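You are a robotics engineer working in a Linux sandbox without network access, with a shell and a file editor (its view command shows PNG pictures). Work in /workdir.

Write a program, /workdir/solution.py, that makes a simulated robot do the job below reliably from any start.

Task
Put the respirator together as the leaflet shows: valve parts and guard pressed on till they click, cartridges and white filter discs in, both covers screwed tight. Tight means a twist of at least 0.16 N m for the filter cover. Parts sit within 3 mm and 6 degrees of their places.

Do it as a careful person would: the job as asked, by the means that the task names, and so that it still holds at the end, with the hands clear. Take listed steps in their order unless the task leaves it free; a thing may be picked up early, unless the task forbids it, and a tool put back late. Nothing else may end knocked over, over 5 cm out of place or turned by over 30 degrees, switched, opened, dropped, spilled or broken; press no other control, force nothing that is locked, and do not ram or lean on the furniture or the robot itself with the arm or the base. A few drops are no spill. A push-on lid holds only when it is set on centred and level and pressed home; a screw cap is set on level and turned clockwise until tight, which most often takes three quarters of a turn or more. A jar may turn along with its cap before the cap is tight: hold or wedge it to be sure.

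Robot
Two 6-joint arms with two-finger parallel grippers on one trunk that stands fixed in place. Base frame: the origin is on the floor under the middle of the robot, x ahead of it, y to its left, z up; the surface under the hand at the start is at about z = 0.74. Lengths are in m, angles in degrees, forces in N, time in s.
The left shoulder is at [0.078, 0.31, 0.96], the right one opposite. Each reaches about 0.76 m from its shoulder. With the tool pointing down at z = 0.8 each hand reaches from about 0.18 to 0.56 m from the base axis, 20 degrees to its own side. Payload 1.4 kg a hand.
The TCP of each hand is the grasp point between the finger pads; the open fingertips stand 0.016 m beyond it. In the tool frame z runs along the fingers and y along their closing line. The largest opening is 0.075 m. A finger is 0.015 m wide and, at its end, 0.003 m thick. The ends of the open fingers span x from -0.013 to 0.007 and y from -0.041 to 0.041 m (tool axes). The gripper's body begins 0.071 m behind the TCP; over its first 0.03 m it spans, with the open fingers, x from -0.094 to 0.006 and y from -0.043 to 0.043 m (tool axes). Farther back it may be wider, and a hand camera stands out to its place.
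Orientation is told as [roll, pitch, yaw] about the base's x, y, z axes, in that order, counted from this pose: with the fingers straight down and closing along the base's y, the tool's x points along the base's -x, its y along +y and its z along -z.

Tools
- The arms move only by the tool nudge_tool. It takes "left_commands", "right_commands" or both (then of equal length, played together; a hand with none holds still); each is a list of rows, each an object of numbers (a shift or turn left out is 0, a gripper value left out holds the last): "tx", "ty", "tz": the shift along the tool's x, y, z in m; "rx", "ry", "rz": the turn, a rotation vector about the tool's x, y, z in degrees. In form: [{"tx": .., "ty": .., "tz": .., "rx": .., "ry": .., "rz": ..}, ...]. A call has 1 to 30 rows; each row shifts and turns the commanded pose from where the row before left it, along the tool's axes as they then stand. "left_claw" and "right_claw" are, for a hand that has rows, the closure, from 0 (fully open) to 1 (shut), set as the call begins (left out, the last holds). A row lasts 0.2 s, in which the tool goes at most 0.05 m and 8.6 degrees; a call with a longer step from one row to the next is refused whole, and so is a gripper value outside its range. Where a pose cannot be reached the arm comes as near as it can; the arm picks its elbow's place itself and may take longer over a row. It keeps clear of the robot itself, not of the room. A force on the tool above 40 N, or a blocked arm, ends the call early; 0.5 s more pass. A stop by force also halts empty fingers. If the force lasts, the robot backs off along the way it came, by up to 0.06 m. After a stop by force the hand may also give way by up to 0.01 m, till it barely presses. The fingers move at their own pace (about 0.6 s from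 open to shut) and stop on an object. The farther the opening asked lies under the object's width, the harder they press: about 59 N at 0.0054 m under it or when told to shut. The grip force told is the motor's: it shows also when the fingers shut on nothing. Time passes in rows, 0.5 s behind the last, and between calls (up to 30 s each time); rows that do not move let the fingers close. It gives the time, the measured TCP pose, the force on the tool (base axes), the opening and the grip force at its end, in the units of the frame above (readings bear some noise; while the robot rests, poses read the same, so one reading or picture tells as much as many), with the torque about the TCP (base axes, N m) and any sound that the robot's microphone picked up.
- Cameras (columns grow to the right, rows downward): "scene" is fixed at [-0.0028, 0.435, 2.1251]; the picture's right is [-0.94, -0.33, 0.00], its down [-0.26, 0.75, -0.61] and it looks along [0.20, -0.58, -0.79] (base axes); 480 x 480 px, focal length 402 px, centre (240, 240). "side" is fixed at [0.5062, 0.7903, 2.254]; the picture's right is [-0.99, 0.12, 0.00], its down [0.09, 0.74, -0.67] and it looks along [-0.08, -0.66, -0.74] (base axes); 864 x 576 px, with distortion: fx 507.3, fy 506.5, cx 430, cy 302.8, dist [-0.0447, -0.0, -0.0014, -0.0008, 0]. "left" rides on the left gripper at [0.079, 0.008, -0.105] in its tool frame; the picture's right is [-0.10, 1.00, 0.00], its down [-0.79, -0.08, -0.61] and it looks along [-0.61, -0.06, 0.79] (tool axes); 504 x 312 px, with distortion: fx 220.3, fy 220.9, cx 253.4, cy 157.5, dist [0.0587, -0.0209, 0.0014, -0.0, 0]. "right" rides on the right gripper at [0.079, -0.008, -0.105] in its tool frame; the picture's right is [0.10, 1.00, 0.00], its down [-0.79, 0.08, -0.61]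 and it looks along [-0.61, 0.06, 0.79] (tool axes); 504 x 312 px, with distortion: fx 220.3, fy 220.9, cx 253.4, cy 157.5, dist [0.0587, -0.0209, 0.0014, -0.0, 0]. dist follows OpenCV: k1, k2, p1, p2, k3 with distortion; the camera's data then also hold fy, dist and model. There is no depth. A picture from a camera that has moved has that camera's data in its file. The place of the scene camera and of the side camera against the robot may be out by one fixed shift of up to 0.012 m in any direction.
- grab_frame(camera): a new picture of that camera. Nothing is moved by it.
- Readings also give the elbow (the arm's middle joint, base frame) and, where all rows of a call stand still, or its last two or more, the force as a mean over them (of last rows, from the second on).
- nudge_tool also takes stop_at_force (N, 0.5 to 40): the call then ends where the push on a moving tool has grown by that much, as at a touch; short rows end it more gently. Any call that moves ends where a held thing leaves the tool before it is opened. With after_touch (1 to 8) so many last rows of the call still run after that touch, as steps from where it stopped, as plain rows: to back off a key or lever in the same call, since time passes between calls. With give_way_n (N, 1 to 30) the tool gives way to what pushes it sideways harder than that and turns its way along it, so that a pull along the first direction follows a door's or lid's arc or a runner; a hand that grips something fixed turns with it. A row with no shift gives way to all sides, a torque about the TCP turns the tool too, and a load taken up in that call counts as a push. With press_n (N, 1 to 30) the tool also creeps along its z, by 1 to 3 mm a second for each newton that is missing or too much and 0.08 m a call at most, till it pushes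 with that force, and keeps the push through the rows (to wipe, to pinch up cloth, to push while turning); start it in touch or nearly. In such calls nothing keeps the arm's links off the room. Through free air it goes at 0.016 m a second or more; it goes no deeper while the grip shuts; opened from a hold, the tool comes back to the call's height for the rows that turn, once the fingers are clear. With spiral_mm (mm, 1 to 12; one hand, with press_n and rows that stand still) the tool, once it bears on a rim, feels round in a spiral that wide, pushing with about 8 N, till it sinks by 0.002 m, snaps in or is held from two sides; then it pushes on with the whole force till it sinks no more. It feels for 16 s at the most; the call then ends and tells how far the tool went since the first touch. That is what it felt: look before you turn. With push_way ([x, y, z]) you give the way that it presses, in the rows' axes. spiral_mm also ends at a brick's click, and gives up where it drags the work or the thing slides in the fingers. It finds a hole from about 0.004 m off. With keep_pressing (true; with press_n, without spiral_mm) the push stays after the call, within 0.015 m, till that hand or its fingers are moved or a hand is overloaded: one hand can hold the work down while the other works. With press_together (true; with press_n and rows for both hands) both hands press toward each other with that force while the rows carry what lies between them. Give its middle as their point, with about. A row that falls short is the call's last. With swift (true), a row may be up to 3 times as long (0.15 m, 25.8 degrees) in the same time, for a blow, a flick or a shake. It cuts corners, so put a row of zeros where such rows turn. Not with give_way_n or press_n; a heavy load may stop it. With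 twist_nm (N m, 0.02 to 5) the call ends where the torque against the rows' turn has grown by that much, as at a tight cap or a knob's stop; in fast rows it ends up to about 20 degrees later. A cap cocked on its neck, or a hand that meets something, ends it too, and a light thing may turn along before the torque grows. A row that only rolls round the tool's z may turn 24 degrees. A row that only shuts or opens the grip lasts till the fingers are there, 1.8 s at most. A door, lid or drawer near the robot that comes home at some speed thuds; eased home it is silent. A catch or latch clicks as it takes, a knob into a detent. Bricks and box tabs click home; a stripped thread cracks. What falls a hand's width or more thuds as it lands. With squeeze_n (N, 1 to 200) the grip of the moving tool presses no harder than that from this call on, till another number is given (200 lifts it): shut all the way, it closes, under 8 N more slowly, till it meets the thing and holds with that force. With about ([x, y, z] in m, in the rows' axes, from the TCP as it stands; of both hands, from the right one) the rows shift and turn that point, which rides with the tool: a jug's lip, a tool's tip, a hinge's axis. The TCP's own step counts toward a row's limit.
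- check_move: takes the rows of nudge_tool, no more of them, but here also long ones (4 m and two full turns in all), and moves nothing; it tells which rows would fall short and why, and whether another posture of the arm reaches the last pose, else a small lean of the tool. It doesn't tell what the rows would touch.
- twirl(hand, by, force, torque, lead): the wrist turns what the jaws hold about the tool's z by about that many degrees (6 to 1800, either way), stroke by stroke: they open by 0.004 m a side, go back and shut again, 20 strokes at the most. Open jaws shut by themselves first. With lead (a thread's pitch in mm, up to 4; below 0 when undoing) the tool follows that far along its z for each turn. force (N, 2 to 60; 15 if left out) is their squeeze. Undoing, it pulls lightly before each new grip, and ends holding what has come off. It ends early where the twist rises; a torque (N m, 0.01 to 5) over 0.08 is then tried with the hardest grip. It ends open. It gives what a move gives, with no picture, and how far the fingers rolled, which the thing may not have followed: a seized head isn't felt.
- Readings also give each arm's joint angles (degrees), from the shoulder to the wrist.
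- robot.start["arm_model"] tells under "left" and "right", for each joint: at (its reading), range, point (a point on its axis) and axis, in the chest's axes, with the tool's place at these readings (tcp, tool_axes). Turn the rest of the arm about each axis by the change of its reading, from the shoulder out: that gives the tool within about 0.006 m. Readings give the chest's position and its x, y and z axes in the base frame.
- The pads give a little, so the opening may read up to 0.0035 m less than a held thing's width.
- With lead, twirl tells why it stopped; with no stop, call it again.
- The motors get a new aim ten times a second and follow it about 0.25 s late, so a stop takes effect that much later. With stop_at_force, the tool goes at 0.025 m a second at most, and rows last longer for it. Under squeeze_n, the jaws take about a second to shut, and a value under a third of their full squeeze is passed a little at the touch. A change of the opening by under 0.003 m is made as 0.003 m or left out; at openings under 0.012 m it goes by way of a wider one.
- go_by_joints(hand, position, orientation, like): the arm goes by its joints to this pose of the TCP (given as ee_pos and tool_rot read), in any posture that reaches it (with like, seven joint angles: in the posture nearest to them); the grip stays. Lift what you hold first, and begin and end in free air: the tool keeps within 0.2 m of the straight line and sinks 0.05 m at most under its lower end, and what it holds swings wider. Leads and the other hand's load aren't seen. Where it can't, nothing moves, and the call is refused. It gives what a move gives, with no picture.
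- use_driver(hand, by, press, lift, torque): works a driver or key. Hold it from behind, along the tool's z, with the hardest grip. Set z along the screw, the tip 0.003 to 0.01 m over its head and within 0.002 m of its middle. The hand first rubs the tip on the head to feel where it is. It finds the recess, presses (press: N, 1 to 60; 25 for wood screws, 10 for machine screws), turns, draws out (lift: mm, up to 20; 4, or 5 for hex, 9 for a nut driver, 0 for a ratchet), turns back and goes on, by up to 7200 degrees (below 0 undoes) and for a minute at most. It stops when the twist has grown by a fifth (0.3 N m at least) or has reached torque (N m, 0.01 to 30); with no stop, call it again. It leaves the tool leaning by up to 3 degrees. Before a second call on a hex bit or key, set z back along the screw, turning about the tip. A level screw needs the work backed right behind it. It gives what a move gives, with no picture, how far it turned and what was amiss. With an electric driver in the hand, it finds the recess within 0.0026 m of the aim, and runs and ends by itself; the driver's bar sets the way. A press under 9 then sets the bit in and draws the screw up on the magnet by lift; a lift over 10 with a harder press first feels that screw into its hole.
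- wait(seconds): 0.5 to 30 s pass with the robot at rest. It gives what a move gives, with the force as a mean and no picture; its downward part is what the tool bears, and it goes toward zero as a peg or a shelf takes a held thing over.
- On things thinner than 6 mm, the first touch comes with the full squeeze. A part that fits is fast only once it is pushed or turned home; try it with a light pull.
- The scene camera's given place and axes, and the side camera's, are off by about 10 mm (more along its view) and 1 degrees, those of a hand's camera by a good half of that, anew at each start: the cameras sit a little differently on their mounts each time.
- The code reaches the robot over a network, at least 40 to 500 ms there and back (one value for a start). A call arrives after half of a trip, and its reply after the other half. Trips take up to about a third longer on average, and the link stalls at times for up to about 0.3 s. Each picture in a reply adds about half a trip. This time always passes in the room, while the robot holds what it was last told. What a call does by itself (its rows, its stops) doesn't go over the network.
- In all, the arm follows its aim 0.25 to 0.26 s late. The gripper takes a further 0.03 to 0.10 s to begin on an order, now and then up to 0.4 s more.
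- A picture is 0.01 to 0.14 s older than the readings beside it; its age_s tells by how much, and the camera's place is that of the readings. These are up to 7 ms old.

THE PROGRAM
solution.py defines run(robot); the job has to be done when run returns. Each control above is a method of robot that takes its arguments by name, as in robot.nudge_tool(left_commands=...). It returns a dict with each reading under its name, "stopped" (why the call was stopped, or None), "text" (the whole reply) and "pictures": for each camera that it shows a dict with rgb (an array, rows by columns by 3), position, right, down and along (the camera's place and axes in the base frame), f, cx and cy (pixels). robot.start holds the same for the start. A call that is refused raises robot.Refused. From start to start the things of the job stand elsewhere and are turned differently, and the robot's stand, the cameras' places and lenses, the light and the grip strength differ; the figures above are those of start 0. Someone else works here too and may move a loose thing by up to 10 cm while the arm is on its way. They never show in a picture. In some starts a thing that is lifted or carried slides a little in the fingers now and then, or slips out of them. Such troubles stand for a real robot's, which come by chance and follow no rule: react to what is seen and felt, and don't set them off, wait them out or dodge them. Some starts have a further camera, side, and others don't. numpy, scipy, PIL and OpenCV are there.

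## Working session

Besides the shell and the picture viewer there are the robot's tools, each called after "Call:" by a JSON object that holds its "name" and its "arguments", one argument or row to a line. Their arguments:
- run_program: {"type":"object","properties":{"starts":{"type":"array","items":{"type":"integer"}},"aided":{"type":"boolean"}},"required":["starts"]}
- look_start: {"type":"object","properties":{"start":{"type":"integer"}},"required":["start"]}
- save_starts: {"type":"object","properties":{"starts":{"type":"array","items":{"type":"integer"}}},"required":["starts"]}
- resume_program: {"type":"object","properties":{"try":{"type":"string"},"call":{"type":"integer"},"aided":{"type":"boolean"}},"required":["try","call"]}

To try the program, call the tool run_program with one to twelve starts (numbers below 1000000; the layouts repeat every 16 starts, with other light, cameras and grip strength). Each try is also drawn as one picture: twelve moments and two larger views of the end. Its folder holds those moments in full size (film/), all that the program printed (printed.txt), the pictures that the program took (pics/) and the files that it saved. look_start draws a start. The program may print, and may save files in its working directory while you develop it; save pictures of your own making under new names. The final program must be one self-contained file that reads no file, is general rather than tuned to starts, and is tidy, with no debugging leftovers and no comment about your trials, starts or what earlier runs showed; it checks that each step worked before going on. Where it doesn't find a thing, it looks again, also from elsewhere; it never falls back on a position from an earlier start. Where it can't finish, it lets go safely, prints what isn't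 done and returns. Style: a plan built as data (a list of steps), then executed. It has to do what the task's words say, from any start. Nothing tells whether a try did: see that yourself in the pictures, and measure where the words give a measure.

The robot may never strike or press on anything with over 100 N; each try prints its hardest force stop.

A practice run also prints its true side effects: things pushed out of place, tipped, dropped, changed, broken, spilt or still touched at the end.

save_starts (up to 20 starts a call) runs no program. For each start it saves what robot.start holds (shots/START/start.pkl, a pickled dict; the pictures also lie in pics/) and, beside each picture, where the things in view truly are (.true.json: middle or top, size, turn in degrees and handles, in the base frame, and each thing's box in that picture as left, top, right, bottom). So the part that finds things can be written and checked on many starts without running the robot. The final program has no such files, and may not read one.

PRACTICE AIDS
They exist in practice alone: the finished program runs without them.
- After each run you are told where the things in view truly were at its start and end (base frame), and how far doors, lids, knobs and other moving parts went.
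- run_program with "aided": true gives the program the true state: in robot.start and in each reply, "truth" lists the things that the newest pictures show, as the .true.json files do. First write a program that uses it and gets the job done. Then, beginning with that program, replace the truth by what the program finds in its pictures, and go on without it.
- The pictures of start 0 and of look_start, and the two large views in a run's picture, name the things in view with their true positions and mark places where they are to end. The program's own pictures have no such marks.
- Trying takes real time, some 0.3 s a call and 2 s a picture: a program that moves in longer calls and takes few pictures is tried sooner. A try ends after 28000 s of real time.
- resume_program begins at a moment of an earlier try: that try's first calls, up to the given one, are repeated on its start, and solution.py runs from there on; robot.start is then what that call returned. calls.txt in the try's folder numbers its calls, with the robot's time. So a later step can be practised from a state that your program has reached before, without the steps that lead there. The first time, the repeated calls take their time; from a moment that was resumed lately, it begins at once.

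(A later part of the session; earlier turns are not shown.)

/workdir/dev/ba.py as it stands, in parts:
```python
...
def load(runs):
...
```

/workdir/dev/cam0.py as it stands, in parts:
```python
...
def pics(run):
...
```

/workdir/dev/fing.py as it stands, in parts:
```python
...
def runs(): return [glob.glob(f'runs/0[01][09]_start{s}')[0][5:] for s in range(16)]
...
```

```bash
cd /workdir && cat dev/lib0.py && cat dev/cam0.py && cat dev/ba.py && cat solution.py | head -150
```

```text
import numpy as np, pickle, cv2
from scipy.spatial.transform import Rotation as Rot
R0=np.diag([-1.,1,-1])
def rpy2R(rpy): return Rot.from_euler('xyz',rpy,degrees=True).as_matrix()@R0
def R2rpy(R): return Rot.from_matrix(R@R0).as_euler('xyz',degrees=True)
def Rz(a): return Rot.from_euler('z',a,degrees=True).as_matrix()
class B:
    def __init__(s,robot):
        s.r=robot; s.last=robot.start; s.log=[('start',{},robot.start,None)]; s.n=0
        s.cmd={h:s.pose(h) for h in ('left','right')}
    def pose(s,h): return np.array(s.last[h+'_ee_pos']),rpy2R(s.last[h+'_tool_rot'])
    def rows(s,p0,Ra,p1,Rb,step=0.04,ang=8):
        rv=Rot.from_matrix(Ra.T@Rb).as_rotvec()
        n=int(max(1,np.ceil(np.linalg.norm(p1-p0)/step),np.ceil(np.degrees(np.linalg.norm(rv))/ang)))
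        out=[];R=Ra
        for i in range(n):
            t=R.T@(p1-p0)/n; r=np.degrees(rv)/n
            out.append(dict(tx=t[0],ty=t[1],tz=t[2],rx=r[0],ry=r[1],rz=r[2]))
            R=R@Rot.from_rotvec(rv/n).as_matrix()
        return [{k:float(v) for k,v in o.items()} for o in out]
    def call(s,name,**kw):
        r=getattr(s.r,name)(**kw)
        if 'left_ee_pos' in r: s.last=r
        s.log.append((name,kw,r,dict(s.cmd)))
        return r
    def go(s,h,p,rpy,step=0.04,quiet=True,**kw):
        p0,Ra=s.cmd[h]; Rb=rpy2R(rpy) if np.ndim(rpy)==1 else rpy
        p=np.array(p,float)
        rows=s.rows(p0,Ra,p,Rb,step)
        s.cmd[h]=(p,Rb)
        for i in range(0,len(rows),30):
            r=s.call('nudge_tool',**{h+'_commands':rows[i:i+30]},**kw)
        if not quiet: print('go',h,np.round(p,4),np.round(R2rpy(Rb),1),'err',np.round(1000*(r[h+'_ee_pos']-p),1),np.round(r[h+'_tool_rot']-R2rpy(Rb),1),r[h+'_ft_force'],r['stopped'],r['time'])
        return r
    def pic(s,c):
        r=s.call('grab_frame',camera=c); return r
    def save(s): pickle.dump(s.log,open('log.pkl','wb'))
import numpy as np,cv2,pickle
def camR(p): 
    R=np.array([p['right'],p['down'],p['along']]).T
    u,_,v=np.linalg.svd(R); return u@v
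def proj(p,X,R=None,t=None):
    R=camR(p) if R is None else R; t=p['position'] if t is None else t
    Y=(np.atleast_2d(X)-t)@R; x=Y[:,0]/Y[:,2];y=Y[:,1]/Y[:,2]
    k1,k2,p1,p2,k3=p.get('dist',np.zeros(5)); r=x*x+y*y; s=1+r*(k1+r*(k2+r*k3))
    return np.c_[p['f']*(x*s+2*p1*x*y+p2*(r+2*x*x))+p['cx'],p.get('fy',p['f'])*(y*s+p1*(r+2*y*y)+2*p2*x*y)+p['cy']],Y[:,2]
def pics(run):
    L=pickle.load(open(f'runs/{run}/log.pkl','rb')); out=[]; last=None
    for e in L:
        n,kw,r=e[:3]
        if 'left_ee_pos' in r: last=r
        if n=='grab_frame': out.append((kw['camera'],r['pictures'][kw['camera']],last))
    T={}
    for e in L:
        for t in e[2].get('truth',[]): T[(t['name'],tuple(t['centre']))]=t
    return out,list(T.values())
"""dev bundle adjustment: free cameras, object poses, shape parameters"""
import sys; sys.path.insert(0,'dev')
from cam0 import *; from kin import *; from lib0 import rpy2R
import json, scipy.sparse as sp, scipy.sparse.linalg as spl
from scipy.ndimage import map_coordinates, gaussian_filter1d
S0=dict(bl_r=16,bl_t=1.2,bl_k=6.5,bl_h=12,or_r=13.5,or_t=1.2,or_k=6.5,or_h=12,se_r=15,se_z0=7,se_z1=15,gu_r=20,gu_h=34,ca_r=29,ca_h=26,
 wh_r=28.5,wh_h=6,co_r=35,co_h=33,co_i=27,co_hub=7,
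 cup_x=48.6,cup_y=6,cup_z=69.6,cup_t=15,cup_f=0,cup_r=32.5,cup_i=30,cup_l=22,neck_r=22,cone=8,
 po_y=-52,po_z=62,po_t=15,po_r=15,po_i=11,po_l=7,po_R=18,
 d_y=-12,d_z=5,d_a=50,d_b=58,d_c=42,n_y=35,n_z=8,n_a=26,n_b=36,n_c=30)
def frame(tx,ty): return rotv(np.radians([tx,0,0]))@rotv(np.radians([0,ty,0]))
def shapes(S):
    S=type('S',(),S); I=np.eye(3); O=np.zeros(3)
    # lathe: (origin,frame,profile[(r,z)],materials per segment, circle vertices, silhouette segments)
    M={}
    M['blue valve disc']=[(O,I,[(0,S.bl_h),(S.bl_k,S.bl_h),(S.bl_k,S.bl_t),(S.bl_r,S.bl_t),(S.bl_r,0),(0,0)],'bbbbb',[1,3,4],[1])]
    M['orange valve disc']=[(O,I,[(0,S.or_h),(S.or_k,S.or_h),(S.or_k,S.or_t),(S.or_r,S.or_t),(S.or_r,0),(0,0)],'ooooo',[1,3,4],[1])]
    M['valve seat']=[(O,I,[(0,S.se_z1),(S.se_r,S.se_z1),(S.se_r,S.se_z0),(0,S.se_z0)],'www',[1,2],[1])]
    M['valve guard']=[(O,I,[(0,S.gu_h),(S.gu_r,S.gu_h),(S.gu_r,0),(0,0)],'kkk',[1,2],[1])]
    M['filter cartridge']=[(O,I,[(0,S.ca_h),(S.ca_r,S.ca_h),(S.ca_r,8),(0,0)],'mmm',[1],[1])]
    M['white filter disc']=[(O,I,[(0,S.wh_h),(S.wh_r,S.wh_h),(S.wh_r,0),(0,0)],'www',[1,2],[1])]
    M['filter cover']=[(O,I,[(0,S.co_h),(S.co_i,S.co_h),(S.co_r,S.co_h),(S.co_r,0),(0,0)],'xttt',[1,2,3],[2])]
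    F=[]
    for s in (1,-1):
        F.append((np.array([s*S.cup_x,S.cup_y,S.cup_z]),frame(S.cup_f,s*S.cup_t),[(0,-15),(S.cup_i,-15),(S.cup_i,0),(S.cup_r,0),(S.cup_r,-S.cup_l),(S.neck_r,-S.cup_l-S.cone),(S.neck_r,-60)],'nnkkkk',[2,3,4],[3,4,5]))
    F.append((np.array([0,S.po_y,S.po_z]),frame(S.po_t,0),[(0,-7),(S.po_i,-7),(S.po_i,0),(S.po_r,0),(S.po_r,-S.po_l),(S.po_R,-S.po_l),(S.po_R,-50)],'nnkkkk',[2,3,5],[3,5]))
    F.append((np.array([0,S.d_y,S.d_z]),np.diag([S.d_a,S.d_b,S.d_c]),None,'d',[],[]))
    F.append((np.array([0,S.n_y,S.n_z]),np.diag([S.n_a,S.n_b,S.n_c]),None,'d',[],[]))
    M['respirator facepiece']=F
    return M
def cast(cam,D,objs,M):
    """nearest hit along rays D (N,3) -> t, material, object index"""
    N=len(D); T=np.full(N,np.inf); mat=np.full(N,'-'); idx=np.full(N,-1)
    for k,(name,Ro,to) in enumerate(objs):
        c0=Ro.T@(cam-to)*1000; d0=D@Ro*1000
        rad=110 if 'face' in name else 55
        near=np.linalg.norm(np.cross(d0,c0),axis=1)/np.linalg.norm(d0,axis=1)<rad
        if not near.any(): continue
        ii=np.nonzero(near)[0]; d0=d0[ii]
        for o,Fr,prof,ms,_,_ in M[name]:
            Fi=np.linalg.inv(Fr); c=Fi@(c0-o); d=d0@Fi.T
            hits=[]
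            with np.errstate(all='ignore'):
              if prof is None:
                a=(d*d).sum(1);b=d@c;e=c@c-1; t=(-b-np.sqrt(b*b-a*e))/a; hits.append((np.where(c0[2]+t*d0[:,2]>0,t,np.nan),ms))
              else:
                for (r0,z0),(r1,z1),m in zip(prof,prof[1:],ms):
                    if abs(z1-z0)<1e-9:
                        t=(z0-c[2])/d[:,2]; r=np.hypot(c[0]+t*d[:,0],c[1]+t*d[:,1]); hits.append((np.where((r-r0)*(r-r1)<=0,t,np.nan),m))
                    else:
                        kk=(r1-r0)/(z1-z0); rc=r0+kk*(c[2]-z0); rd=kk*d[:,2]
                        a=d[:,0]**2+d[:,1]**2-rd*rd; b=d[:,:2]@c[:2]-rc*rd; e=c[:2]@c[:2]-rc*rc; q=np.sqrt(b*b-a*e)
                        for t in ((-b-q)/a,(-b+q)/a):
                            z=c[2]+t*d[:,2]; hits.append((np.where((z-z0)*(z-z1)<=0,t,np.nan),m))
            for t,m in hits:
                w=(t>0)&(t<T[ii]); T[ii[w]]=t[w]; mat[ii[w]]=m; idx[ii[w]]=k
    return T,mat,idx
def points(L,ids):
    """ids rows: lathe, s (profile position) , angle ; ellipsoid: lathe, elev, angle"""
    X=np.zeros((len(ids),3))
    for j,(o,Fr,prof,*_) in enumerate(L):
        w=ids[:,0]==j; s=ids[w,1]; a=ids[w,2]
        if prof is None: r=np.cos(s); z=np.sin(s)
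        else:
            pr=np.array(prof,float); r=np.interp(s,np.arange(len(pr)),pr[:,0]); z=np.interp(s,np.arange(len(pr)),pr[:,1])
        X[w]=np.c_[r*np.cos(a),r*np.sin(a),z]@Fr.T+o
    return X/1000
def samples(L,cb,pxmm):
    ids=[];ids2=[]
    for j,(o,Fr,prof,ms,cs,ss) in enumerate(L):
        c=np.linalg.inv(Fr)@(cb*1000-o)
        if prof is None:
            n=np.linalg.norm(c); e=c/n; u=np.cross(e,[0.1,0.2,1]);u/=np.linalg.norm(u);v=np.cross(e,u)
            for I,da in ((ids,0),(ids2,0.01)):
                a=np.linspace(0,2*np.pi,90,endpoint=False)+da
                P=e/n+np.sqrt(1-1/n**2)*(np.cos(a)[:,None]*u+np.sin(a)[:,None]*v)
                I+=list(np.c_[np.full(90,j),np.arcsin(P[:,2]),np.arctan2(P[:,1],P[:,0])])
            continue
        for i in cs:
            n=int(np.clip(2*np.pi*prof[i][0]*pxmm/3,10,90))
            for a in np.linspace(0,2*np.pi,n,endpoint=False): ids.append((j,i,a)); ids2.append((j,i,a+0.01))
        for i in ss:
            (r0,z0),(r1,z1)=prof[i],prof[i+1]; k=(r1-r0)/(z1-z0); x=(r0+k*(c[2]-z0))/np.hypot(c[0],c[1])
            if abs(x)>=1: continue
            n=max(1,int(abs(z1-z0)*pxmm/3))
            for sg in (1,-1):
                a=np.arctan2(c[1],c[0])+sg*np.arccos(x)
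                for f in (np.arange(n)+.5)/n: ids.append((j,i+f,a)); ids2.append((j,i+f+0.001,a))
    return np.array(ids),np.array(ids2)
def rays(p,U,R):
    K=np.array([[p['f'],0,p['cx']],[0,p['fy'],p['cy']],[0,0,1]])
    x=cv2.undistortPoints(U.reshape(-1,1,2).astype(np.float64),K,p['dist']).reshape(-1,2)
    return np.c_[x,np.ones(len(x))]@R.T
FE={'b':[-1,0,1],'o':[1,-1,0],'t':[-1,.5,.5],'w':[-.3,0,1],'k':[-.33,-.33,-.33],'d':[-1,0,.5],'n':[-.33,-.33,-.33]}
PRI='botwnkdmx-'
def match(v,objs,M,rng,OFF=0.0,dome=True):
    p,R,t=v['p'],v['R'],v['t']; out=[]
    for k,(name,Ro,to) in enumerate(objs):
        if name=='filter cartridge': continue
        y=(to-t)@R
        if y[2]<0.03 or np.hypot(y[0],y[1])/y[2]>1.5: continue
        L=M[name]; ids,ids2=samples(L,Ro.T@(t-to),0.22/y[2])
        X=points(L,ids)@Ro.T+to; U,z=proj(p,X,R,t); U2,_=proj(p,points(L,ids2)@Ro.T+to,R,t)
        n=(U2-U)[:,::-1]*[1,-1]; n/=np.linalg.norm(n,axis=1)[:,None]
        ok=(U[:,0]>4)&(U[:,0]<499)&(U[:,1]>4)&(U[:,1]<307)&(X[:,2]>0.738)
        ok[ok]=~v['mask'][U[ok,1].astype(int),U[ok,0].astype(int)]
        if ok.sum()<5: continue
        ids,X,U,n=ids[ok],X[ok],U[ok],n[ok]
        T,_,_=cast(t,X-t,objs,M); ok=T>0.992
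        if ok.sum()<5: continue
        ids,X,U,n=ids[ok],X[ok],U[ok],n[ok]
        _,ma,ia=cast(t,rays(p,U+0.3*n,R),objs,M); _,mb,ib=cast(t,rays(p,U-0.3*n,R),objs,M)
        ok=(ma!=mb)&((ia==k)|(ib==k))
        if not dome: ok&=ids[:,0]!=3
        if ok.sum()<5: continue
        ids,U,n,ma,mb=ids[ok],U[ok],n[ok],ma[ok],mb[ok]
        W=np.array([np.array(FE[a]) if PRI.index(a)<PRI.index(b) else -np.array(FE[b]) for a,b in zip(ma,mb)]) if 1 else 0
        s=np.arange(-rng-2,rng+2.01,0.25); Q=U[:,None]+s[None,:,None]*n[:,None]-OFF
        C=cv2.remap(v['img'],Q[...,0].astype(np.float32),Q[...,1].astype(np.float32),cv2.INTER_CUBIC,borderMode=cv2.BORDER_REPLICATE)
        G=gaussian_filter1d(C,2.5,axis=1,order=1)*4
        g=(G*W[:,None]).sum(2); g[:,:8]=0; g[:,-8:]=0
        pk=np.zeros_like(g,bool); pk[:,9:-9]=(g[:,9:-9]>g[:,8:-10])&(g[:,9:-9]>=g[:,10:-8])
        sc=np.where(pk,g*np.exp(-0.5*(s/rng)**2),0); j=sc.argmax(1); a=np.arange(len(j)); j=np.clip(j,1,len(s)-2)
        g0,g1,g2=g[a,j-1],g[a,j],g[a,j+1]; d=s[j]+0.25*0.5*(g0-g2)/(g0-2*g1+g2-1e-9)
        ok=sc.max(1)>2.0
        out.append(dict(k=k,ids=ids[ok],n=n[ok],u=(U+d[:,None]*n)[ok],w=np.clip(g1[ok]/15,0.2,1),mats=np.char.add(ma,mb)[ok]))
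    return out
def coarse(v,objs):
    im=v['img']; s=im.sum(2)+30
    F={'blue':(im[...,2]-im[...,0])/s>0.2,'oran':((im[...,0]-im[...,1])/s>0.15)&((im[...,1]-im[...,2])/s>0.1),'filter cov':(im[...,1]-im[...,0])/s>0.17,
       'white':(im[...,2]>0.85*im[...,0])&(s>480),'valve s':(im[...,2]>0.85*im[...,0])&(s>400),'valve g':(s<300),'resp':s<330}
    F={k:cv2.GaussianBlur(np.where(v['mask'],0.3,f).astype(np.float32),(0,0),3) for k,f in F.items()}
    X=[];K=[];SG=[]
    for name,Ro,to in objs:
        for k in F:
            if name.startswith(k):
                r,hh={'blue':(.016,.003),'oran':(.013,.003),'filter cov':(.035,.02),'white':(.028,.005),'valve s':(.015,.013),'valve g':(.02,.02),'resp':(.06,.04)}[k]
                for a in np.arange(8)*np.pi/4:
                    for f,sg in ((.5,1),(1.5,-.5)):
                        X.append(to+Ro@[r*f*np.cos(a),r*f*np.sin(a),hh]);K.append(k);SG.append(sg)
    X=np.array(X);K=np.array(K);SG=np.array(SG); y=(X-v['t'])@v['R']; ok=(y[:,2]>0.03)&(np.hypot(y[:,0],y[:,1])/y[:,2]<1.5); X,K,SG=X[ok],K[ok],SG[ok]
    best=(-1e9,); g=np.arange(-30,31,2); dx,dy=np.meshgrid(g,g)
    for rz in range(-6,7,2):
        R=v['R']@rotv(np.radians([0,0,rz])); U,_=proj(v['p'],X,R,v['t']); sc=-0.0005*(dx**2+dy**2)
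        for u,k,sg in zip(U,K,SG): sc=sc+sg*cv2.remap(F[k],(u[0]+dx).astype(np.float32),(u[1]+dy).astype(np.float32),cv2.INTER_LINEAR,borderValue=0.3)
        j=np.unravel_index(sc.argmax(),sc.shape)
        if sc[j]>best[0]: best=(sc[j],R,dx[j],dy[j])
    _,R,a,b=best; v['R']=R@rotv(np.array([b/260,-a/260,0]))
def load(runs):
    V=[];objs=[]
    for run in runs:
        P,T=pics(run)
        if not objs:
            for t in T:
                if 'board' in t['name'] or 'leaflet' in t['name']: continue
                Ro=rotv(np.radians([0,0,t['yaw']])); objs.append([t['name'],Ro,np.array(t['centre'])-[0,0,t['size'][2]/2]]); 
            tilt=[t['tilt'] for t in T if not('board' in t['name'] or 'leaflet' in t['name'])]
        for h,p,r in P: V.append(dict(h=h,p=p,r=r,R=camR(p),t=p['position'].copy(),img=p['rgb'].astype(np.float32),run=run))
    for h in ('left','right'):
        I=[v['img'] for v in V if v['h']==h]
        if not I: continue
        A=np.array(I); m=(np.percentile(A[...,0],85,axis=0)<135)&(np.percentile(np.abs(A[...,0]-A[...,2]),85,axis=0)<20); m[:100]=0; m=cv2.morphologyEx(m.astype(np.uint8),cv2.MORPH_OPEN,np.ones((3,3),np.uint8)); m[255:]=1; n_,lb=cv2.connectedComponents(m); m=lb==lb[300,250]
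        m=cv2.dilate(m.astype(np.uint8),np.ones((9,9),np.uint8))>0
        for v in V:
            if v['h']==h: v['mask']=m
    return V,objs,tilt
def draw(v,objs,M,sc=3):
    im=cv2.resize((255*(v['p']['rgb']/255)**0.7).astype(np.uint8),None,fx=sc,fy=sc,interpolation=cv2.INTER_CUBIC)
    for m in v['m']:
        name,Ro,to=objs[m['k']]; U,_=proj(v['p'],points(M[name],m['ids'])@Ro.T+to,v['R'],v['t'])
        for u,w in zip(U,m['u']):
            cv2.circle(im,tuple(np.round((w-OFF+.5)*sc-.5).astype(int)),1,(255,0,0),-1); cv2.circle(im,tuple(np.round((u-OFF+.5)*sc-.5).astype(int)),1,(0,255,0),-1)
    return im
OFF=0.0
def solve(sets,S,free,rng,fix_obj=False):
    M=shapes(S); Ms={k:shapes({**S,k:S[k]+0.01}) for k in free}
    rows=[];cols=[];vals=[];res=[];n0=0;off=len(free); pri=[np.full(len(free),1/5.)]; prr=[np.zeros(len(free))]; lay=[]; allr=[]
    for V,objs,tilt,o0 in sets:
        oo=off; off+=6*len(objs); vo=off; off+=6*len(V); lay.append((oo,vo))
        for (name,Ro,to),tl,(_,R0_,t0) in zip(objs,tilt,o0):
            w=np.r_[np.ones(3)/(0.004 if tl else 0.0004),np.ones(2)/(0.3 if tl else 0.003),1/0.008]
            if fix_obj: w=w*100
            pri.append(w); prr.append(np.r_[to-t0,logm(Ro@R0_.T)])
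        for iv,v in enumerate(V):
            pri.append(np.r_[np.ones(3)/0.01,np.ones(3)/0.1]); prr.append(np.r_[v['t']-v['p']['position'],np.zeros(3)])
            v['m']=match(v,objs,M,rng,OFF); v['res']=[]
            for m in v['m']:
                name,Ro,to=objs[m['k']]; Xb=points(M[name],m['ids']); X=Xb@Ro.T+to
                f=lambda X:(proj(v['p'],X,v['R'],v['t'])[0]*m['n']).sum(1)
                f0=f(X); r=f0-(m['u']*m['n']).sum(1); G=np.stack([(f(X+e*1e-6)-f0)/1e-6 for e in np.eye(3)],1)
                w=m['w']/0.6/np.sqrt(1+(r/(0.25*rng))**2); m['r']=r; v['res']+=list(r)
                J=[G,np.cross(X-to,G),-G,-np.cross(X-v['t'],G)]; C=list(range(oo+6*m['k'],oo+6*m['k']+6))+list(range(vo+6*iv,vo+6*iv+6))
                for i,k in enumerate(free):
                    d=points(Ms[k][name],m['ids'])-Xb
                    if len(d) and np.abs(d).max()>0: J.append(((d@Ro.T)*G).sum(1)[:,None]/0.01); C.append(i)
                J=np.hstack(J)*w[:,None]; N=len(r)
                rows.append(np.repeat(np.arange(N)+n0,len(C))); cols.append(np.tile(C,N)); vals.append(J.ravel()); res.append(r*w); n0+=N
            allr+=v['res']
    J=sp.csr_matrix((np.concatenate(vals),(np.concatenate(rows),np.concatenate(cols))),shape=(n0,off)); r=np.concatenate(res)
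    pri=np.concatenate(pri); prr=np.concatenate(prr)
    H=(J.T@J).toarray()+np.diag(pri**2); d=-np.linalg.solve(H,J.T@r+pri**2*prr)
    for i,k in enumerate(free): S[k]+=d[i]
    for (V,objs,tilt,o0),(oo,vo) in zip(sets,lay):
        for k,o in enumerate(objs): e=d[oo+6*k:oo+6*k+6]; o[2]=o[2]+e[:3]; o[1]=rotv(e[3:])@o[1]
        for k,v in enumerate(V): e=d[vo+6*k:vo+6*k+6]; v['t']=v['t']+e[:3]; v['R']=rotv(e[3:])@v['R']
    print('rng',rng,'n',n0,'med',np.median(np.abs(allr)).round(3),flush=True)
    return H
import numpy as np
from scipy.spatial.transform import Rotation as Rot
def rotv(v):
    a=np.linalg.norm(v)
    if a<1e-12: return np.eye(3)
    x,y,z=v/a; K=np.array([[0,-z,y],[z,0,-x],[-y,x,0]])
    return np.eye(3)+np.sin(a)*K+(1-np.cos(a))*K@K
def logm(R): return Rot.from_matrix(R).as_rotvec()
QZ=np.radians([0,0,90,0,90,0])
LO=np.radians([-148,-88,2,-88,2,-118]);HI=np.radians([173,118,175,88,178,118])
def geom(h):
    s=1 if h=='left' else -1
    P=np.array([[.06,0,0],[.08,0,0],[.08,0,.264],[.325,0,.324],[.399,0,.324],[.4343,0,.324]])+[0,.3*s,.96]
    A=np.array([[0,0,-s],[0,1,0],[0,1,0],[0,1,0],[0,0,s],[-s,0,0]],float)
    return P,A,np.array([.5653,.3*s,1.24]),np.array([[0,0,1],[0,1,0],[-1,0,0]],float)
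def fk(h,q,jac=False):
    P,A,T,Rt=geom(h); R=np.eye(3); t=np.zeros(3); ps=[];ax=[]
    for j in range(6):
        ps.append(R@P[j]+t); ax.append(R@A[j])
        Q=rotv(A[j]*(q[j]-QZ[j])); t=t+R@(P[j]-Q@P[j]); R=R@Q
    p=R@T+t
    if jac:
        ax=np.array(ax); return p,R@Rt,np.vstack([np.cross(ax,p-np.array(ps)).T,ax.T])
    return p,R@Rt
def ik(h,p,R,q):
    q=np.array(q,float)
    for i in range(60):
        a,B,J=fk(h,q,True); e=np.r_[p-a,logm(R@B.T)]
        if np.abs(e).max()<1e-7: break
        d=np.linalg.solve(J.T@J+1e-7*np.eye(6),J.T@e); q+=d*min(1,0.3/np.abs(d).max())
    return q
def qread(r,h): return np.radians(np.delete(r[h+'_joint angles'],2))
import numpy as np, pickle, cv2
from scipy.spatial.transform import Rotation as Rot
R0=np.diag([-1.,1,-1])
def rpy2R(rpy): return Rot.from_euler('xyz',rpy,degrees=True).as_matrix()@R0
def R2rpy(R): return Rot.from_matrix(R@R0).as_euler('xyz',degrees=True)
def Rz(a): return Rot.from_euler('z',a,degrees=True).as_matrix()
class B:
    def __init__(s,robot):
        s.r=robot; s.last=robot.start; s.log=[('start',{},robot.start,None)]; s.n=0
        s.cmd={h:s.pose(h) for h in ('left','right')}
    def pose(s,h): return np.array(s.last[h+'_ee_pos']),rpy2R(s.last[h+'_tool_rot'])
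    def rows(s,p0,Ra,p1,Rb,step=0.04,ang=8):
        rv=Rot.from_matrix(Ra.T@Rb).as_rotvec()
        n=int(max(1,np.ceil(np.linalg.norm(p1-p0)/step),np.ceil(np.degrees(np.linalg.norm(rv))/ang)))
        out=[];R=Ra
        for i in range(n):
            t=R.T@(p1-p0)/n; r=np.degrees(rv)/n
            out.append(dict(tx=t[0],ty=t[1],tz=t[2],rx=r[0],ry=r[1],rz=r[2]))
            R=R@Rot.from_rotvec(rv/n).as_matrix()
        return [{k:float(v) for k,v in o.items()} for o in out]
    def call(s,name,**kw):
        r=getattr(s.r,name)(**kw)
        if 'left_ee_pos' in r: s.last=r
        s.log.append((name,kw,r,dict(s.cmd)))
        return r
    def go(s,h,p,rpy,step=0.04,quiet=True,**kw):
        p0,Ra=s.cmd[h]; Rb=rpy2R(rpy) if np.ndim(rpy)==1 else rpy
        p=np.array(p,float)
        rows=s.rows(p0,Ra,p,Rb,step)
        s.cmd[h]=(p,Rb)
        for i in range(0,len(rows),30):
            r=s.call('nudge_tool',**{h+'_commands':rows[i:i+30]},**kw)
        if not quiet: print('go',h,np.round(p,4),np.round(R2rpy(Rb),1),'err',np.round(1000*(r[h+'_ee_pos']-p),1),np.round(r[h+'_tool_rot']-R2rpy(Rb),1),r[h+'_ft_force'],r['stopped'],r['time'])
        return r
    def pic(s,c):
        r=s.call('grab_frame',camera=c); return r
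    def save(s): pickle.dump(s.log,open('log.pkl','wb'))
def run(robot):
    b=B(robot)
    b.go('left',[0.24,0.42,0.98],[0,0,0]); b.go('right',[0.24,-0.42,0.98],[0,0,0])
    for h,s in (('right',-1),('left',1)):
        col=[(0.24,0.94,0),(0.33,0.94,0),(0.39,0.94,10),(0.46,0.93,16),(0.52,0.93,22)]
        for (x,z,t),yaw in zip(col,(0,15,-15,10,-10)):
            b.go(h,[x,s*0.31,z],[0,-t,s*yaw]); b.pic(h)
        for (x,z,t),yaw in zip(col[::-1],(-20,-5,-30,0,-15)):
            b.go(h,[x-0.01,s*0.09,z],[0,-t-(6 if x>0.45 else 0),s*yaw]); b.pic(h)
        b.go(h,[0.33,s*0.2,0.89],[0,15,0])
        for c in (0,0.25,0.5,0.75,1.0):
            b.call('nudge_tool',**{h+'_commands':[{}]*4,h+'_claw':c}); b.pic(h)
        b.go(h,[0.24,s*0.42,0.98],[0,0,0],**{h+'_claw':0})
    b.save()
```

```bash
cd /workdir && ls runs | head -60 && ls runs/009_start0 runs/009_start0/pics | head -70 && cat dev/mont.py dev/crop.py dev/fing2.py | cut -c1-260
```

```text
002_start1
003_start1
004_start1
005_start1
005_start4
006_start1
007_start1
007_start14
007_start4
008_start14
009_start0
009_start1
009_start10
009_start11
009_start2
009_start3
009_start4
009_start5
009_start6
009_start7
009_start8
009_start9
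010_start12
010_start13
010_start14
010_start15
runs/009_start0:
calls.txt
film
film.png
log.pkl
pics
printed.txt
solution.py

runs/009_start0/pics:
000_left.json
000_left.png
000_right.json
000_right.png
000_scene.json
000_scene.png
000_side.json
000_side.png
004_right.json
004_right.png
007_right.json
007_right.png
009_right.json
009_right.png
011_right.json
011_right.png
014_right.json
014_right.png
016_right.json
016_right.png
018_right.json
018_right.png
021_right.json
021_right.png
023_right.json
023_right.png
025_right.json
025_right.png
029_right.json
029_right.png
031_right.json
031_right.png
034_right.json
034_right.png
036_right.json
036_right.png
038_right.json
038_right.png
042_left.json
042_left.png
044_left.json
044_left.png
046_left.json
046_left.png
049_left.json
049_left.png
051_left.json
051_left.png
053_left.json
053_left.png
056_left.json
056_left.png
058_left.json
058_left.png
060_left.json
060_left.png
062_left.json
062_left.png
066_left.json
066_left.png
import sys,cv2,numpy as np
# usage: mont.py out cols scale rot files...
out,cols,scale,rot=sys.argv[1],int(sys.argv[2]),float(sys.argv[3]),int(sys.argv[4])
ims=[]
for f in sys.argv[5:]:
    i=cv2.imread(f)
    if rot: i=i[::-1,::-1].copy()
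    i=cv2.resize(i,None,fx=scale,fy=scale,interpolation=cv2.INTER_CUBIC if scale>=1 else cv2.INTER_AREA)
    cv2.putText(i,f.split('/')[-1][:-4],(4,14),0,0.5,(0,255,255),1)
    ims.append(i)
H=max(i.shape[0] for i in ims);W=max(i.shape[1] for i in ims)
ims=[cv2.copyMakeBorder(i,0,H-i.shape[0],0,W-i.shape[1],0) for i in ims]
while len(ims)%cols: ims.append(np.zeros_like(ims[0]))
cv2.imwrite(out,np.vstack([np.hstack(ims[i:i+cols]) for i in range(0,len(ims),cols)]))
import sys,cv2,numpy as np
# usage: crop.py out cols scale gamma file:x0,y0,w,h ...
out,cols,scale,g=sys.argv[1],int(sys.argv[2]),float(sys.argv[3]),float(sys.argv[4])
ims=[]
for a in sys.argv[5:]:
    f,b=a.split(':'); x,y,w,h=map(int,b.split(','))
    i=cv2.imread(f)[y:y+h,x:x+w]
    i=(255*(i/255.)**g).astype(np.uint8)
    i=cv2.resize(i,None,fx=scale,fy=scale,interpolation=cv2.INTER_CUBIC)
    cv2.putText(i,f.split('/')[-1][:-4]+' '+b,(4,14),0,0.5,(0,0,255),1)
    ims.append(i)
H=max(i.shape[0] for i in ims);W=max(i.shape[1] for i in ims)
ims=[cv2.copyMakeBorder(i,0,H-i.shape[0],0,W-i.shape[1],0) for i in ims]
while len(ims)%cols: ims.append(np.zeros_like(ims[0]))
cv2.imwrite(out,np.vstack([np.hstack(ims[i:i+cols]) for i in range(0,len(ims),cols)]))
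import sys; sys.path.insert(0,'dev')
from fing import *
from scipy.ndimage import gaussian_filter1d
C=[]
for s,run in enumerate(runs()):
    P,T=pics(run)
    for h in ('right','left'):
        W=[(p,r) for hh,p,r in P if hh==h]
        V=[(p,r[h+'_gripper_width'],p['rgb'][...,0].astype(np.float32)) for p,r in W[-5:]]
        V.append((W[0][0],W[0][1][h+'_gripper_width'],np.mean([p['rgb'][...,0] for p,r in W[:10]],0).astype(np.float32)))
        C.append(dict(h=h,V=V,x=np.zeros(6),s=s))
F=np.array([[[-33.6,0,-15.4],[-9,0,15.5],[2,0,16],[4,1.5,14],[6,5.8,-12],[6,19,-43]],[[-33.6,0,-15.4],[-9,0,15.5],[2,0,16],[4,1.5,14],[6,5.8,-12],[6,15,-45]]],float)
SEG=[(0,f) for f in np.linspace(.05,.95,14)]+[(1,f) for f in (.2,.5,.8)]+[(2,.5)]+[(3,f) for f in np.linspace(.08,.9,8)]+[(4,f) for f in np.linspace(.1,.9,12)]
si=np.array([a for a,b in SEG]); sf=np.array([b for a,b in SEG])[:,None]
def pts(F,h,w,df=0):
    out=[]
    for k,sg in enumerate((-1,1)):
        X=(F[k,si]*(1-sf-df)+F[k,si+1]*(sf+df))/1000; X=X+[0,w/2,0]; X[:,1]*=sg*(1 if h=='right' else -1); out.append(X)
    return np.vstack(out)
def pr(c,p,X,x=None):
    x=c['x'] if x is None else x; R,t=mount(c['h']); return proj(p,X,rotv(x[3:])@R,t+x[:3])[0]-.5
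def normals(c,p,w):
    U=pr(c,p,pts(F,c['h'],w)); d=pr(c,p,pts(F,c['h'],w,.01))-U; n=d[:,::-1]*[1,-1]; n/=np.linalg.norm(n,axis=1)[:,None]
    n*=np.repeat([-1,1],len(si))[:,None]*(1 if c['h']=='right' else -1); return U,n
def samp(im,Q): return cv2.remap(im,Q[...,0].astype(np.float32),Q[...,1].astype(np.float32),cv2.INTER_CUBIC)
for c in C:
    p,w,im=c['V'][-1]; g=cv2.GaussianBlur(im,(0,0),1.5); best=(-1e9,)
    for dz in (-12,-8,-4,0,4,8,12):
      for dx in range(-18,19,2):
        for dy in range(-18,19,2):
            x=np.r_[mount(c['h'])[0]@[dx,dy,dz]/1000,0,0,0]; c['x']=x; U,n=normals(c,p,w)
            sc=np.sum(samp(g,(U+2*n)[None])-samp(g,(U-2*n)[None]))
            if sc>best[0]: best=(sc,x)
    c['x']=best[1]
F0=F.copy()
for it,rng in enumerate((5,4,3,3,2,2,2,2)):
    nF=F.size; n_=nF+6*len(C); H=np.zeros((n_,n_)); b=np.zeros(n_); RR=[]
    for i,c in enumerate(C):
        c['r']=[]
        for p,w,im in c['V']:
            U,n=normals(c,p,w); s=np.arange(-rng-2,rng+2.01,.25)
            G=gaussian_filter1d(samp(im,U[:,None]+s[None,:,None]*n[:,None]),2.5,axis=1,order=1)*4; G[:,:8]=0;G[:,-8:]=0
            j=np.clip(G.argmax(1),1,len(s)-2); a=np.arange(len(j)); g0,g1,g2=G[a,j-1],G[a,j],G[a,j+1]; d=s[j]+.125*(g0-g2)/(g0-2*g1+g2-1e-9)
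            ok=(g1>12)&(j>8)&(j<len(s)-9)
            if w<0.03: ok&=np.tile(si>=3,2)
            X=pts(F,c['h'],w); J=np.zeros((len(U),nF+6))
            for k in range(nF):
                E=F.copy(); E.flat[k]+=.01; J[:,k]=((pr(c,p,pts(E,c['h'],w))-U)*n).sum(1)/.01
            for k in range(6):
                x=c['x'].copy(); x[k]+=1e-6; J[:,nF+k]=((pr(c,p,X,x)-U)*n).sum(1)/1e-6
            wt=ok/.3/np.sqrt(1+(d/(.2*rng))**2); J*=wt[:,None]; ix=np.r_[np.arange(nF),nF+6*i+np.arange(6)]
            H[np.ix_(ix,ix)]+=J.T@J; b[ix]+=J.T@(np.where(ok,d,0)*wt); c['r']+=list(d[ok])
        RR+=c['r']
    Pw=np.ones_like(F)/4.; Pw[:,:3,1]=10
    pw=np.r_[Pw.ravel(),np.tile([1/.006]*3+[1/.01]*3,len(C))]**2; x0=np.r_[(F-F0).ravel(),np.concatenate([c['x'] for c in C])]
    dx=np.linalg.solve(H+np.diag(pw),b-pw*x0); F+=dx[:nF].reshape(F.shape)
    for i,c in enumerate(C): c['x']=c['x']+dx[nF+6*i:nF+6*i+6]
    print(rng,np.median(np.abs(RR)).round(3),len(RR))
print(F.round(2).tolist())
X=np.array([c['x'] for c in C])*([1000]*3+[57.3]*3); print(X.mean(0),X.std(0)); print(np.c_[X,[np.median(np.abs(c['r'])) for c in C]][[2,3,8,9,28,29]])
print(np.abs(X).max(0),max(np.median(np.abs(c['r'])) for c in C))
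pickle.dump((F,[(c['s'],c['h'],c['x']) for c in C]),open('dev/fing.pkl','wb'))
```

View /workdir/start0/pics/000_side.png

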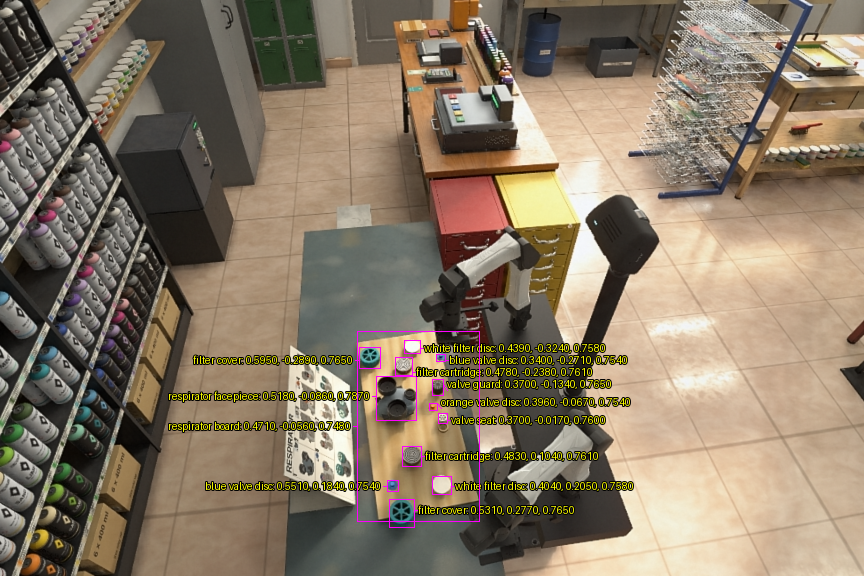

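```bash
cd /workdir && python3 dev/mont.py dev/a.png 3 1.0 1 $(ls runs/009_start0/pics/*right.png | sed -n 2,13p) && ls runs/007_start1/pics runs/008_start14/pics | grep png | tr '\n' ' '
```

```text
000_left.png 000_right.png 000_scene.png 000_side.png 004_right.png 006_right.png 009_right.png 011_right.png 015_right.png 017_right.png 020_right.png 022_right.png 026_right.png 028_right.png 031_right.png 033_right.png 036_right.png 039_right.png 041_right.png 044_right.png 046_right.png 049_right.png 051_right.png 054_right.png 057_right.png 060_right.png 065_left.png 068_left.png 070_left.png 072_left.png 075_left.png 077_left.png 080_left.png 082_left.png 085_left.png 087_left.png 089_left.png 092_left.png 094_left.png 096_left.png 099_left.png 101_left.png 103_left.png 106_left.png 108_left.png 110_left.png 113_left.png 115_left.png 000_left.png 000_right.png 000_scene.png 000_side.png 006_right.png 009_right.png 012_right.png 016_right.png 019_right.png 022_right.png 026_right.png 029_right.png 032_right.png 036_right.png 039_right.png 042_right.png 046_right.png 049_right.png 052_right.png 056_right.png 059_right.png 062_right.png 066_right.png 069_right.png 071_right.png 073_right.png 076_right.png 078_right.png 080_right.png 082_right.png 087_right.png 090_right.png 091_left.png 093_right.png 094_left.png 096_right.png 097_left.png 099_right.png 100_left.png 103_right.png 104_left.png 106_right.png 107_left.png 
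```

View /workdir/dev/a.png

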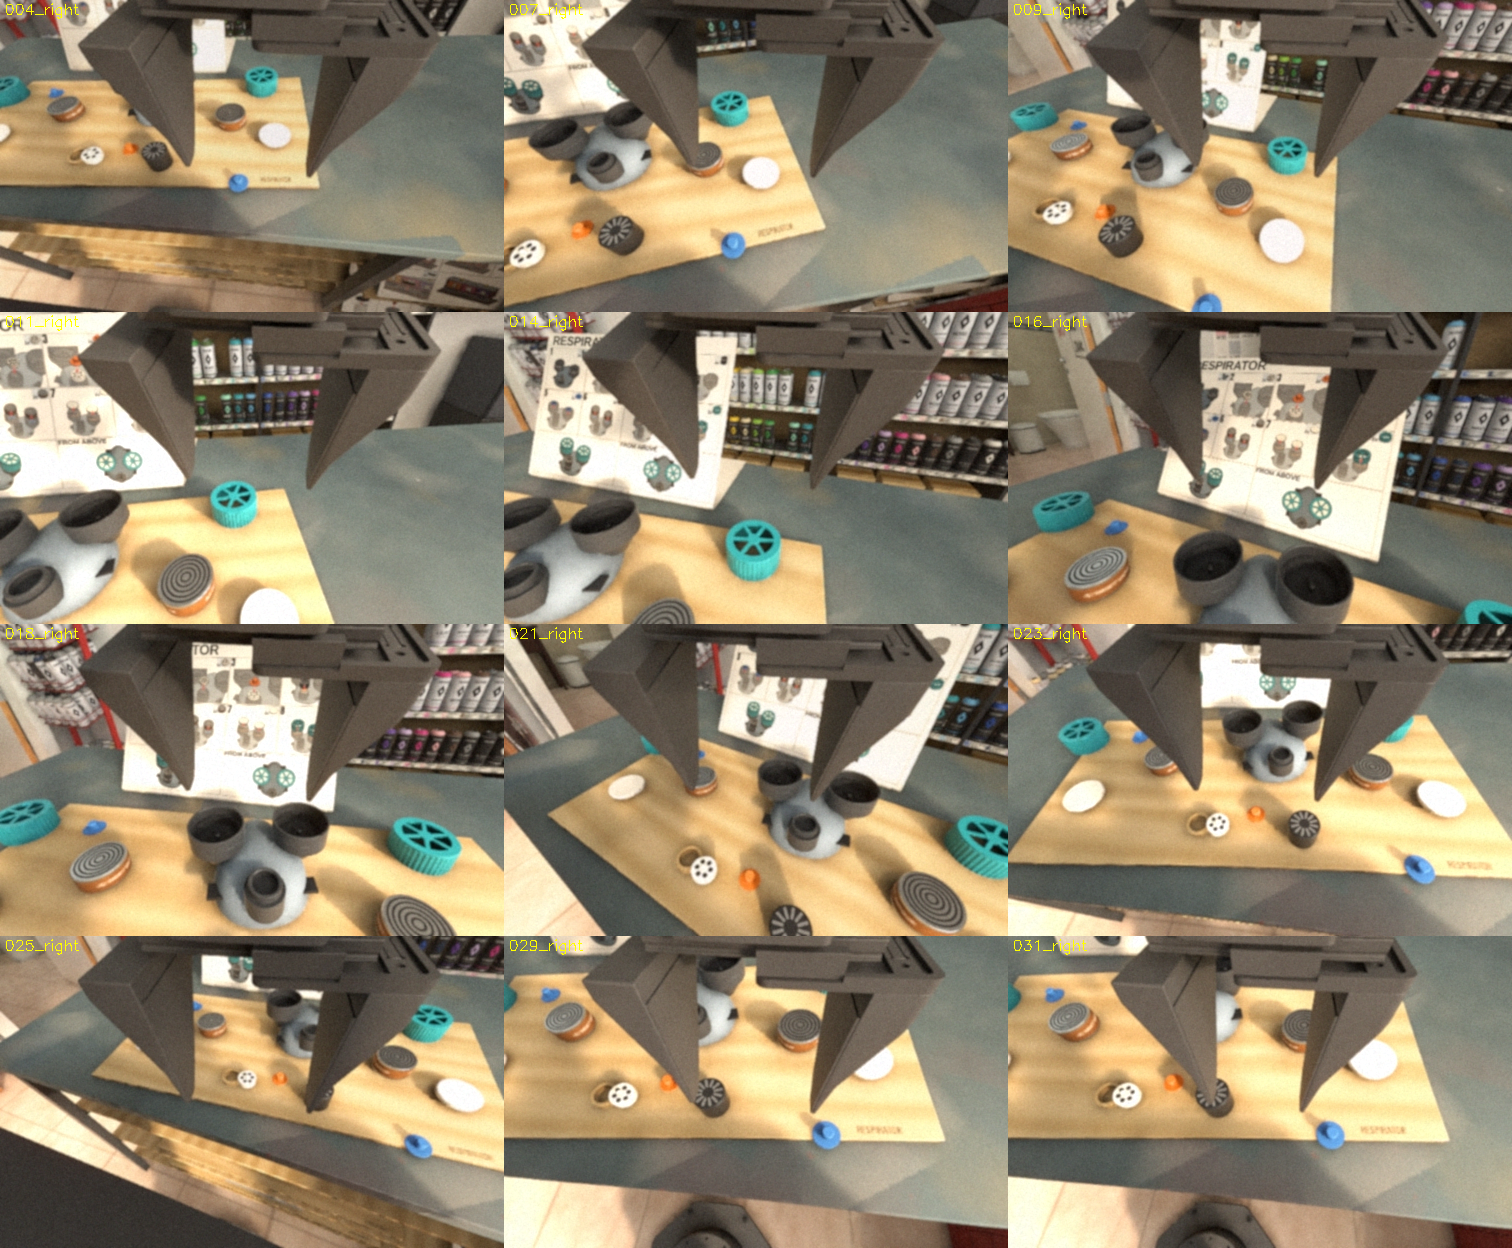

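```bash
cd /workdir && cat dev/ba2.py | cut -c1-220 | head -30; python3 -c "
import pickle,sys
sys.path.insert(0,'dev')
d=pickle.load(open('dev/ba2.pkl','rb'))
S=d[0] if isinstance(d,tuple) else d
print({k:round(float(v),1) for k,v in S.items()})
"; python3 -c "
import sys; sys.path.insert(0,'dev')
from cam0 import *
P,T=pics('009_start0')
h,p,r=P[0]
print({k:(v if k!='rgb' else v.shape) for k,v in p.items()})
print({k:v for k,v in r.items() if k not in('pictures','truth','text')})
print(T[0])
" | cut -c1-1500
```

```text
import sys; sys.path.insert(0,'dev')
import ba
from ba import *
sets,S=pickle.load(open('dev/ba1.pkl','rb'))
S.update(cup_t=0,cup_f=0,po_t=0,cup_x=48,cup_z=78,cup_r=32,cup_i=29.7,bl_t=0.8,or_t=0.8,bl_h=12,or_h=12,or_k=6.5,po_z=57,po_y=-51.5)
for OFF in (0,0.5,-0.5):
    ba.OFF=OFF
    F=[k for k in S if k not in('ca_r','ca_h','co_hub','cup_t','cup_f','po_t','bl_t','or_t','bl_h','or_h','or_k','bl_k','cup_i')]
    import copy; s2=copy.deepcopy(sets); S2=dict(S)
    for rng in (4,3,3,2,2,2,2): solve(s2,S2,F,rng)
    print(OFF,{k:round(float(v),2) for k,v in S2.items()})
    for V,objs,tl,o0 in s2: print([(o[0][:9],np.round(1000*(o[2]-b[2]),1).tolist()) for o,b,t in zip(objs,o0,tl) if t==0 and 'cart' not in o[0]])
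    if OFF==0: pickle.dump((s2,S2),open('dev/ba2.pkl','wb'))
{'position': array([ 0.1638, -0.3195,  1.0466]), 'right': array([-0.1004,  0.995 ,  0.001 ]), 'down': array([0.7901, 0.0791, 0.6078]), 'along': array([ 0.6047,  0.0618, -0.7941]), 'f': 220.3, 'cx': 253.4, 'cy': 157.5, 'fy': 220.9, 'dist': array([ 0.0587, -0.0209,  0.0014, -0.    ,  0.    ]), 'model': 'radial', 'age_s': 0.032, 'rgb': (312, 504, 3)}
{'stopped': None, 'time': 4.4, 'left_ee_pos': [0.2403, 0.4214, 0.9786], 'left_tool_rot': [0.0, 0.5, 0.0], 'left_ft_force': [2.3, 1.4, 1.0], 'left_torque': [0.03, 0.07, -0.06], 'left_gripper_width': 0.075, 'left_grip_force': 0.1, 'left_joint angles': [-28.2, -3.3, 0.0, 108.2, 75.5, 90.2, -28.2], 'left_elbow': [0.064, 0.3021, 1.224], 'right_ee_pos': [0.2422, -0.3112, 0.9411], 'right_tool_rot': [0.0, 0.3, 0.1], 'right_ft_force': [1.3, -1.6, 0.1], 'right_torque': [-0.02, 0.06, 0.05], 'right_gripper_width': 0.075, 'right_grip_force': 0.1, 'right_joint angles': [-2.8, -9.1, 0.0, 121.9, 67.5, 90.0, -2.9], 'right_elbow': [0.038, -0.2988, 1.2207], "right joints allow a turn about the tool's z of": [130.0, -120.0], 'chest position': [0.0, 0.0001, 0.9601], 'chest axes': [[1.0, 0.0, 0.0], [0.0, 1.0, 0.0], [0.0, 0.0, 1.0]]}
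{'name': 'respirator facepiece', 'centre': [0.518, -0.086, 0.787], 'size': [0.16, 0.143, 0.078], 'yaw': -74.0, 'tilt': 0, 'foot_top_z': [0.748, 0.826]}Traceback (most recent call last):
  File "<string>", line 6, in <module>
    print({k:round(float(v),1) for k,v in S.items()})
                                          ^^^^^^^
AttributeError: 'list' object has no attribute 'items'
```

```bash
cd /workdir && python3 - <<'E'
import sys; sys.path.insert(0,'dev')
from cam0 import *; from fing import runs
for run in runs():
    P,T=pics(run)
    b=[t for t in T if 'board' in t['name']][0]; l=[t for t in T if 'leaflet' in t['name']]
    a=np.radians(b['yaw']); R=np.array([[np.cos(a),np.sin(a)],[-np.sin(a),np.cos(a)]])
    f=lambda t:np.round(R@(np.array(t['centre'][:2])-b['centre'][:2])*1000)
    print(run,b['yaw'],[f(t) for t in T if 'white' in t['name']],[(f(t),round(t['yaw']-b['yaw'])) for t in l],[(f(t),round(t['yaw']-b['yaw'])) for t in T if 'face' in t['name']])
E
```

```text
009_start0 -86.0 [array([-265.,  -49.]), array([265., -51.])] [(array([-55., 299.]), -3)] [(array([33., 45.]), 12)]
009_start1 -88.0 [array([-266.,  -50.]), array([264., -49.])] [(array([ 10., 284.]), -2)] [(array([-0., 49.]), 0)]
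009_start2 -90.0 [array([-265.,  -50.]), array([265., -50.])] [(array([-35., 293.]), -1)] [(array([ 0., 49.]), 0)]
009_start3 -88.0 [array([-266.,  -48.]), array([264., -51.])] [(array([ 17., 287.]), -2)] [(array([-0., 49.]), 0)]
009_start4 -90.0 [array([-265.,  -50.]), array([265., -51.])] [(array([-12., 285.]), -2)] [(array([ 0., 48.]), 0)]
009_start5 -90.0 [array([-265.,  -50.]), array([265., -50.])] [(array([ -4., 293.]), -1)] [(array([ 0., 49.]), 0)]
009_start6 -91.0 [array([-264.,  -52.]), array([266., -48.])] [(array([ -4., 285.]), -1)] [(array([10., 56.]), -86)]
009_start7 -90.0 [array([-265.,  -50.]), array([265., -50.])] [(array([ -8., 284.]), -1)] [(array([37., 36.]), 181)]
009_start8 -90.0 [array([-265.,  -50.]), array([265., -50.])] [(array([  3., 293.]), 2)] [(array([18., 23.]), -88)]
009_start9 -89.0 [array([-265.,  -50.]), array([265., -50.])] [(array([ 29., 274.]), 0)] [(array([-0., 48.]), 0)]
009_start10 -88.0 [array([-265.,  -51.]), array([265., -49.])] [(array([-11., 314.]), -2)] [(array([-21.,  36.]), 161)]
009_start11 -94.0 [array([-265.,  -49.]), array([264., -51.])] [(array([ -4., 303.]), 4)] [(array([ 1., 49.]), 0)]
010_start12 -90.0 [array([-265.,  -50.]), array([265., -50.])] [(array([  0., 287.]), 0)] [(array([-14.,  74.]), 32)]
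010_start13 -89.0 [array([-266.,  -47.]), array([264., -52.])] [(array([ 64., 311.]), -4)] [(array([-2., 73.]), 195)]
010_start14 -93.0 [array([-266.,  -51.]), array([265., -50.])] [(array([ 61., 290.]), 2)] [(array([-20.,  54.]), -78)]
010_start15 -91.0 [array([-265.,  -51.]), array([265., -49.])] [(array([-38., 267.]), 1)] [(array([16., 53.]), -4)]
```

```bash
cd /workdir && python3 -c "
import pickle,sys
sys.path.insert(0,'dev')
d=pickle.load(open('dev/ba2.pkl','rb'))
print({k:round(float(v),1) for k,v in d[1].items()})
"; cat dev/fing.py | head -12 | cut -c1-250; python3 dev/crop.py dev/a.png 3 4 0.7 runs/009_start0/pics/016_right.png:350,20,120,90 runs/009_start0/pics/011_right.png:260,0,120,90 runs/009_start0/pics/021_right.png:20,0,120,90 runs/009_start0/pics/009_right.png:340,50,130,90 runs/009_start0/pics/021_right.png:240,20,120,90 runs/009_start0/pics/014_right.png:200,20,120,90
```

```text
{'bl_r': 15.7, 'bl_t': 0.8, 'bl_k': 6.2, 'bl_h': 12.0, 'or_r': 13.3, 'or_t': 0.8, 'or_k': 6.5, 'or_h': 12.0, 'se_r': 15.1, 'se_z0': 5.4, 'se_z1': 13.9, 'gu_r': 19.6, 'gu_h': 32.6, 'ca_r': 29.0, 'ca_h': 26.0, 'wh_r': 28.1, 'wh_h': 2.8, 'co_r': 34.6, 'co_h': 31.9, 'co_i': 25.2, 'co_hub': 7.0, 'cup_x': 48.0, 'cup_y': 10.1, 'cup_z': 76.4, 'cup_t': 0.0, 'cup_f': 0.0, 'cup_r': 31.1, 'cup_i': 29.7, 'cup_l': 26.2, 'neck_r': 13.2, 'cone': 19.2, 'po_y': -51.6, 'po_z': 55.5, 'po_t': 0.0, 'po_r': 16.2, 'po_i': 12.4, 'po_l': 6.2, 'po_R': 19.5, 'd_y': -15.5, 'd_z': 12.3, 'd_a': 56.4, 'd_b': 52.2, 'd_c': 35.3, 'n_y': 15.8, 'n_z': 0.4, 'n_a': 38.4, 'n_b': 54.6, 'n_c': 56.8}
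import sys; sys.path.insert(0,'dev')
from cam0 import *; from kin import *; from lib0 import rpy2R
import glob
from scipy.optimize import least_squares
np.set_printoptions(precision=2,suppress=True,linewidth=200)
def runs(): return [glob.glob(f'runs/0[01][09]_start{s}')[0][5:] for s in range(16)]
def mount(h):
    s=1 if h=='right' else -1
    R=np.array([[0.098*s,0.995,0],[-0.787,0.077*s,-0.612],[-0.609,0.060*s,0.791]]).T
    u,_,v=np.linalg.svd(R); return u@v,np.array([.079,-.008*s,-.105])
if __name__=='__main__':
    from ba import rays
```

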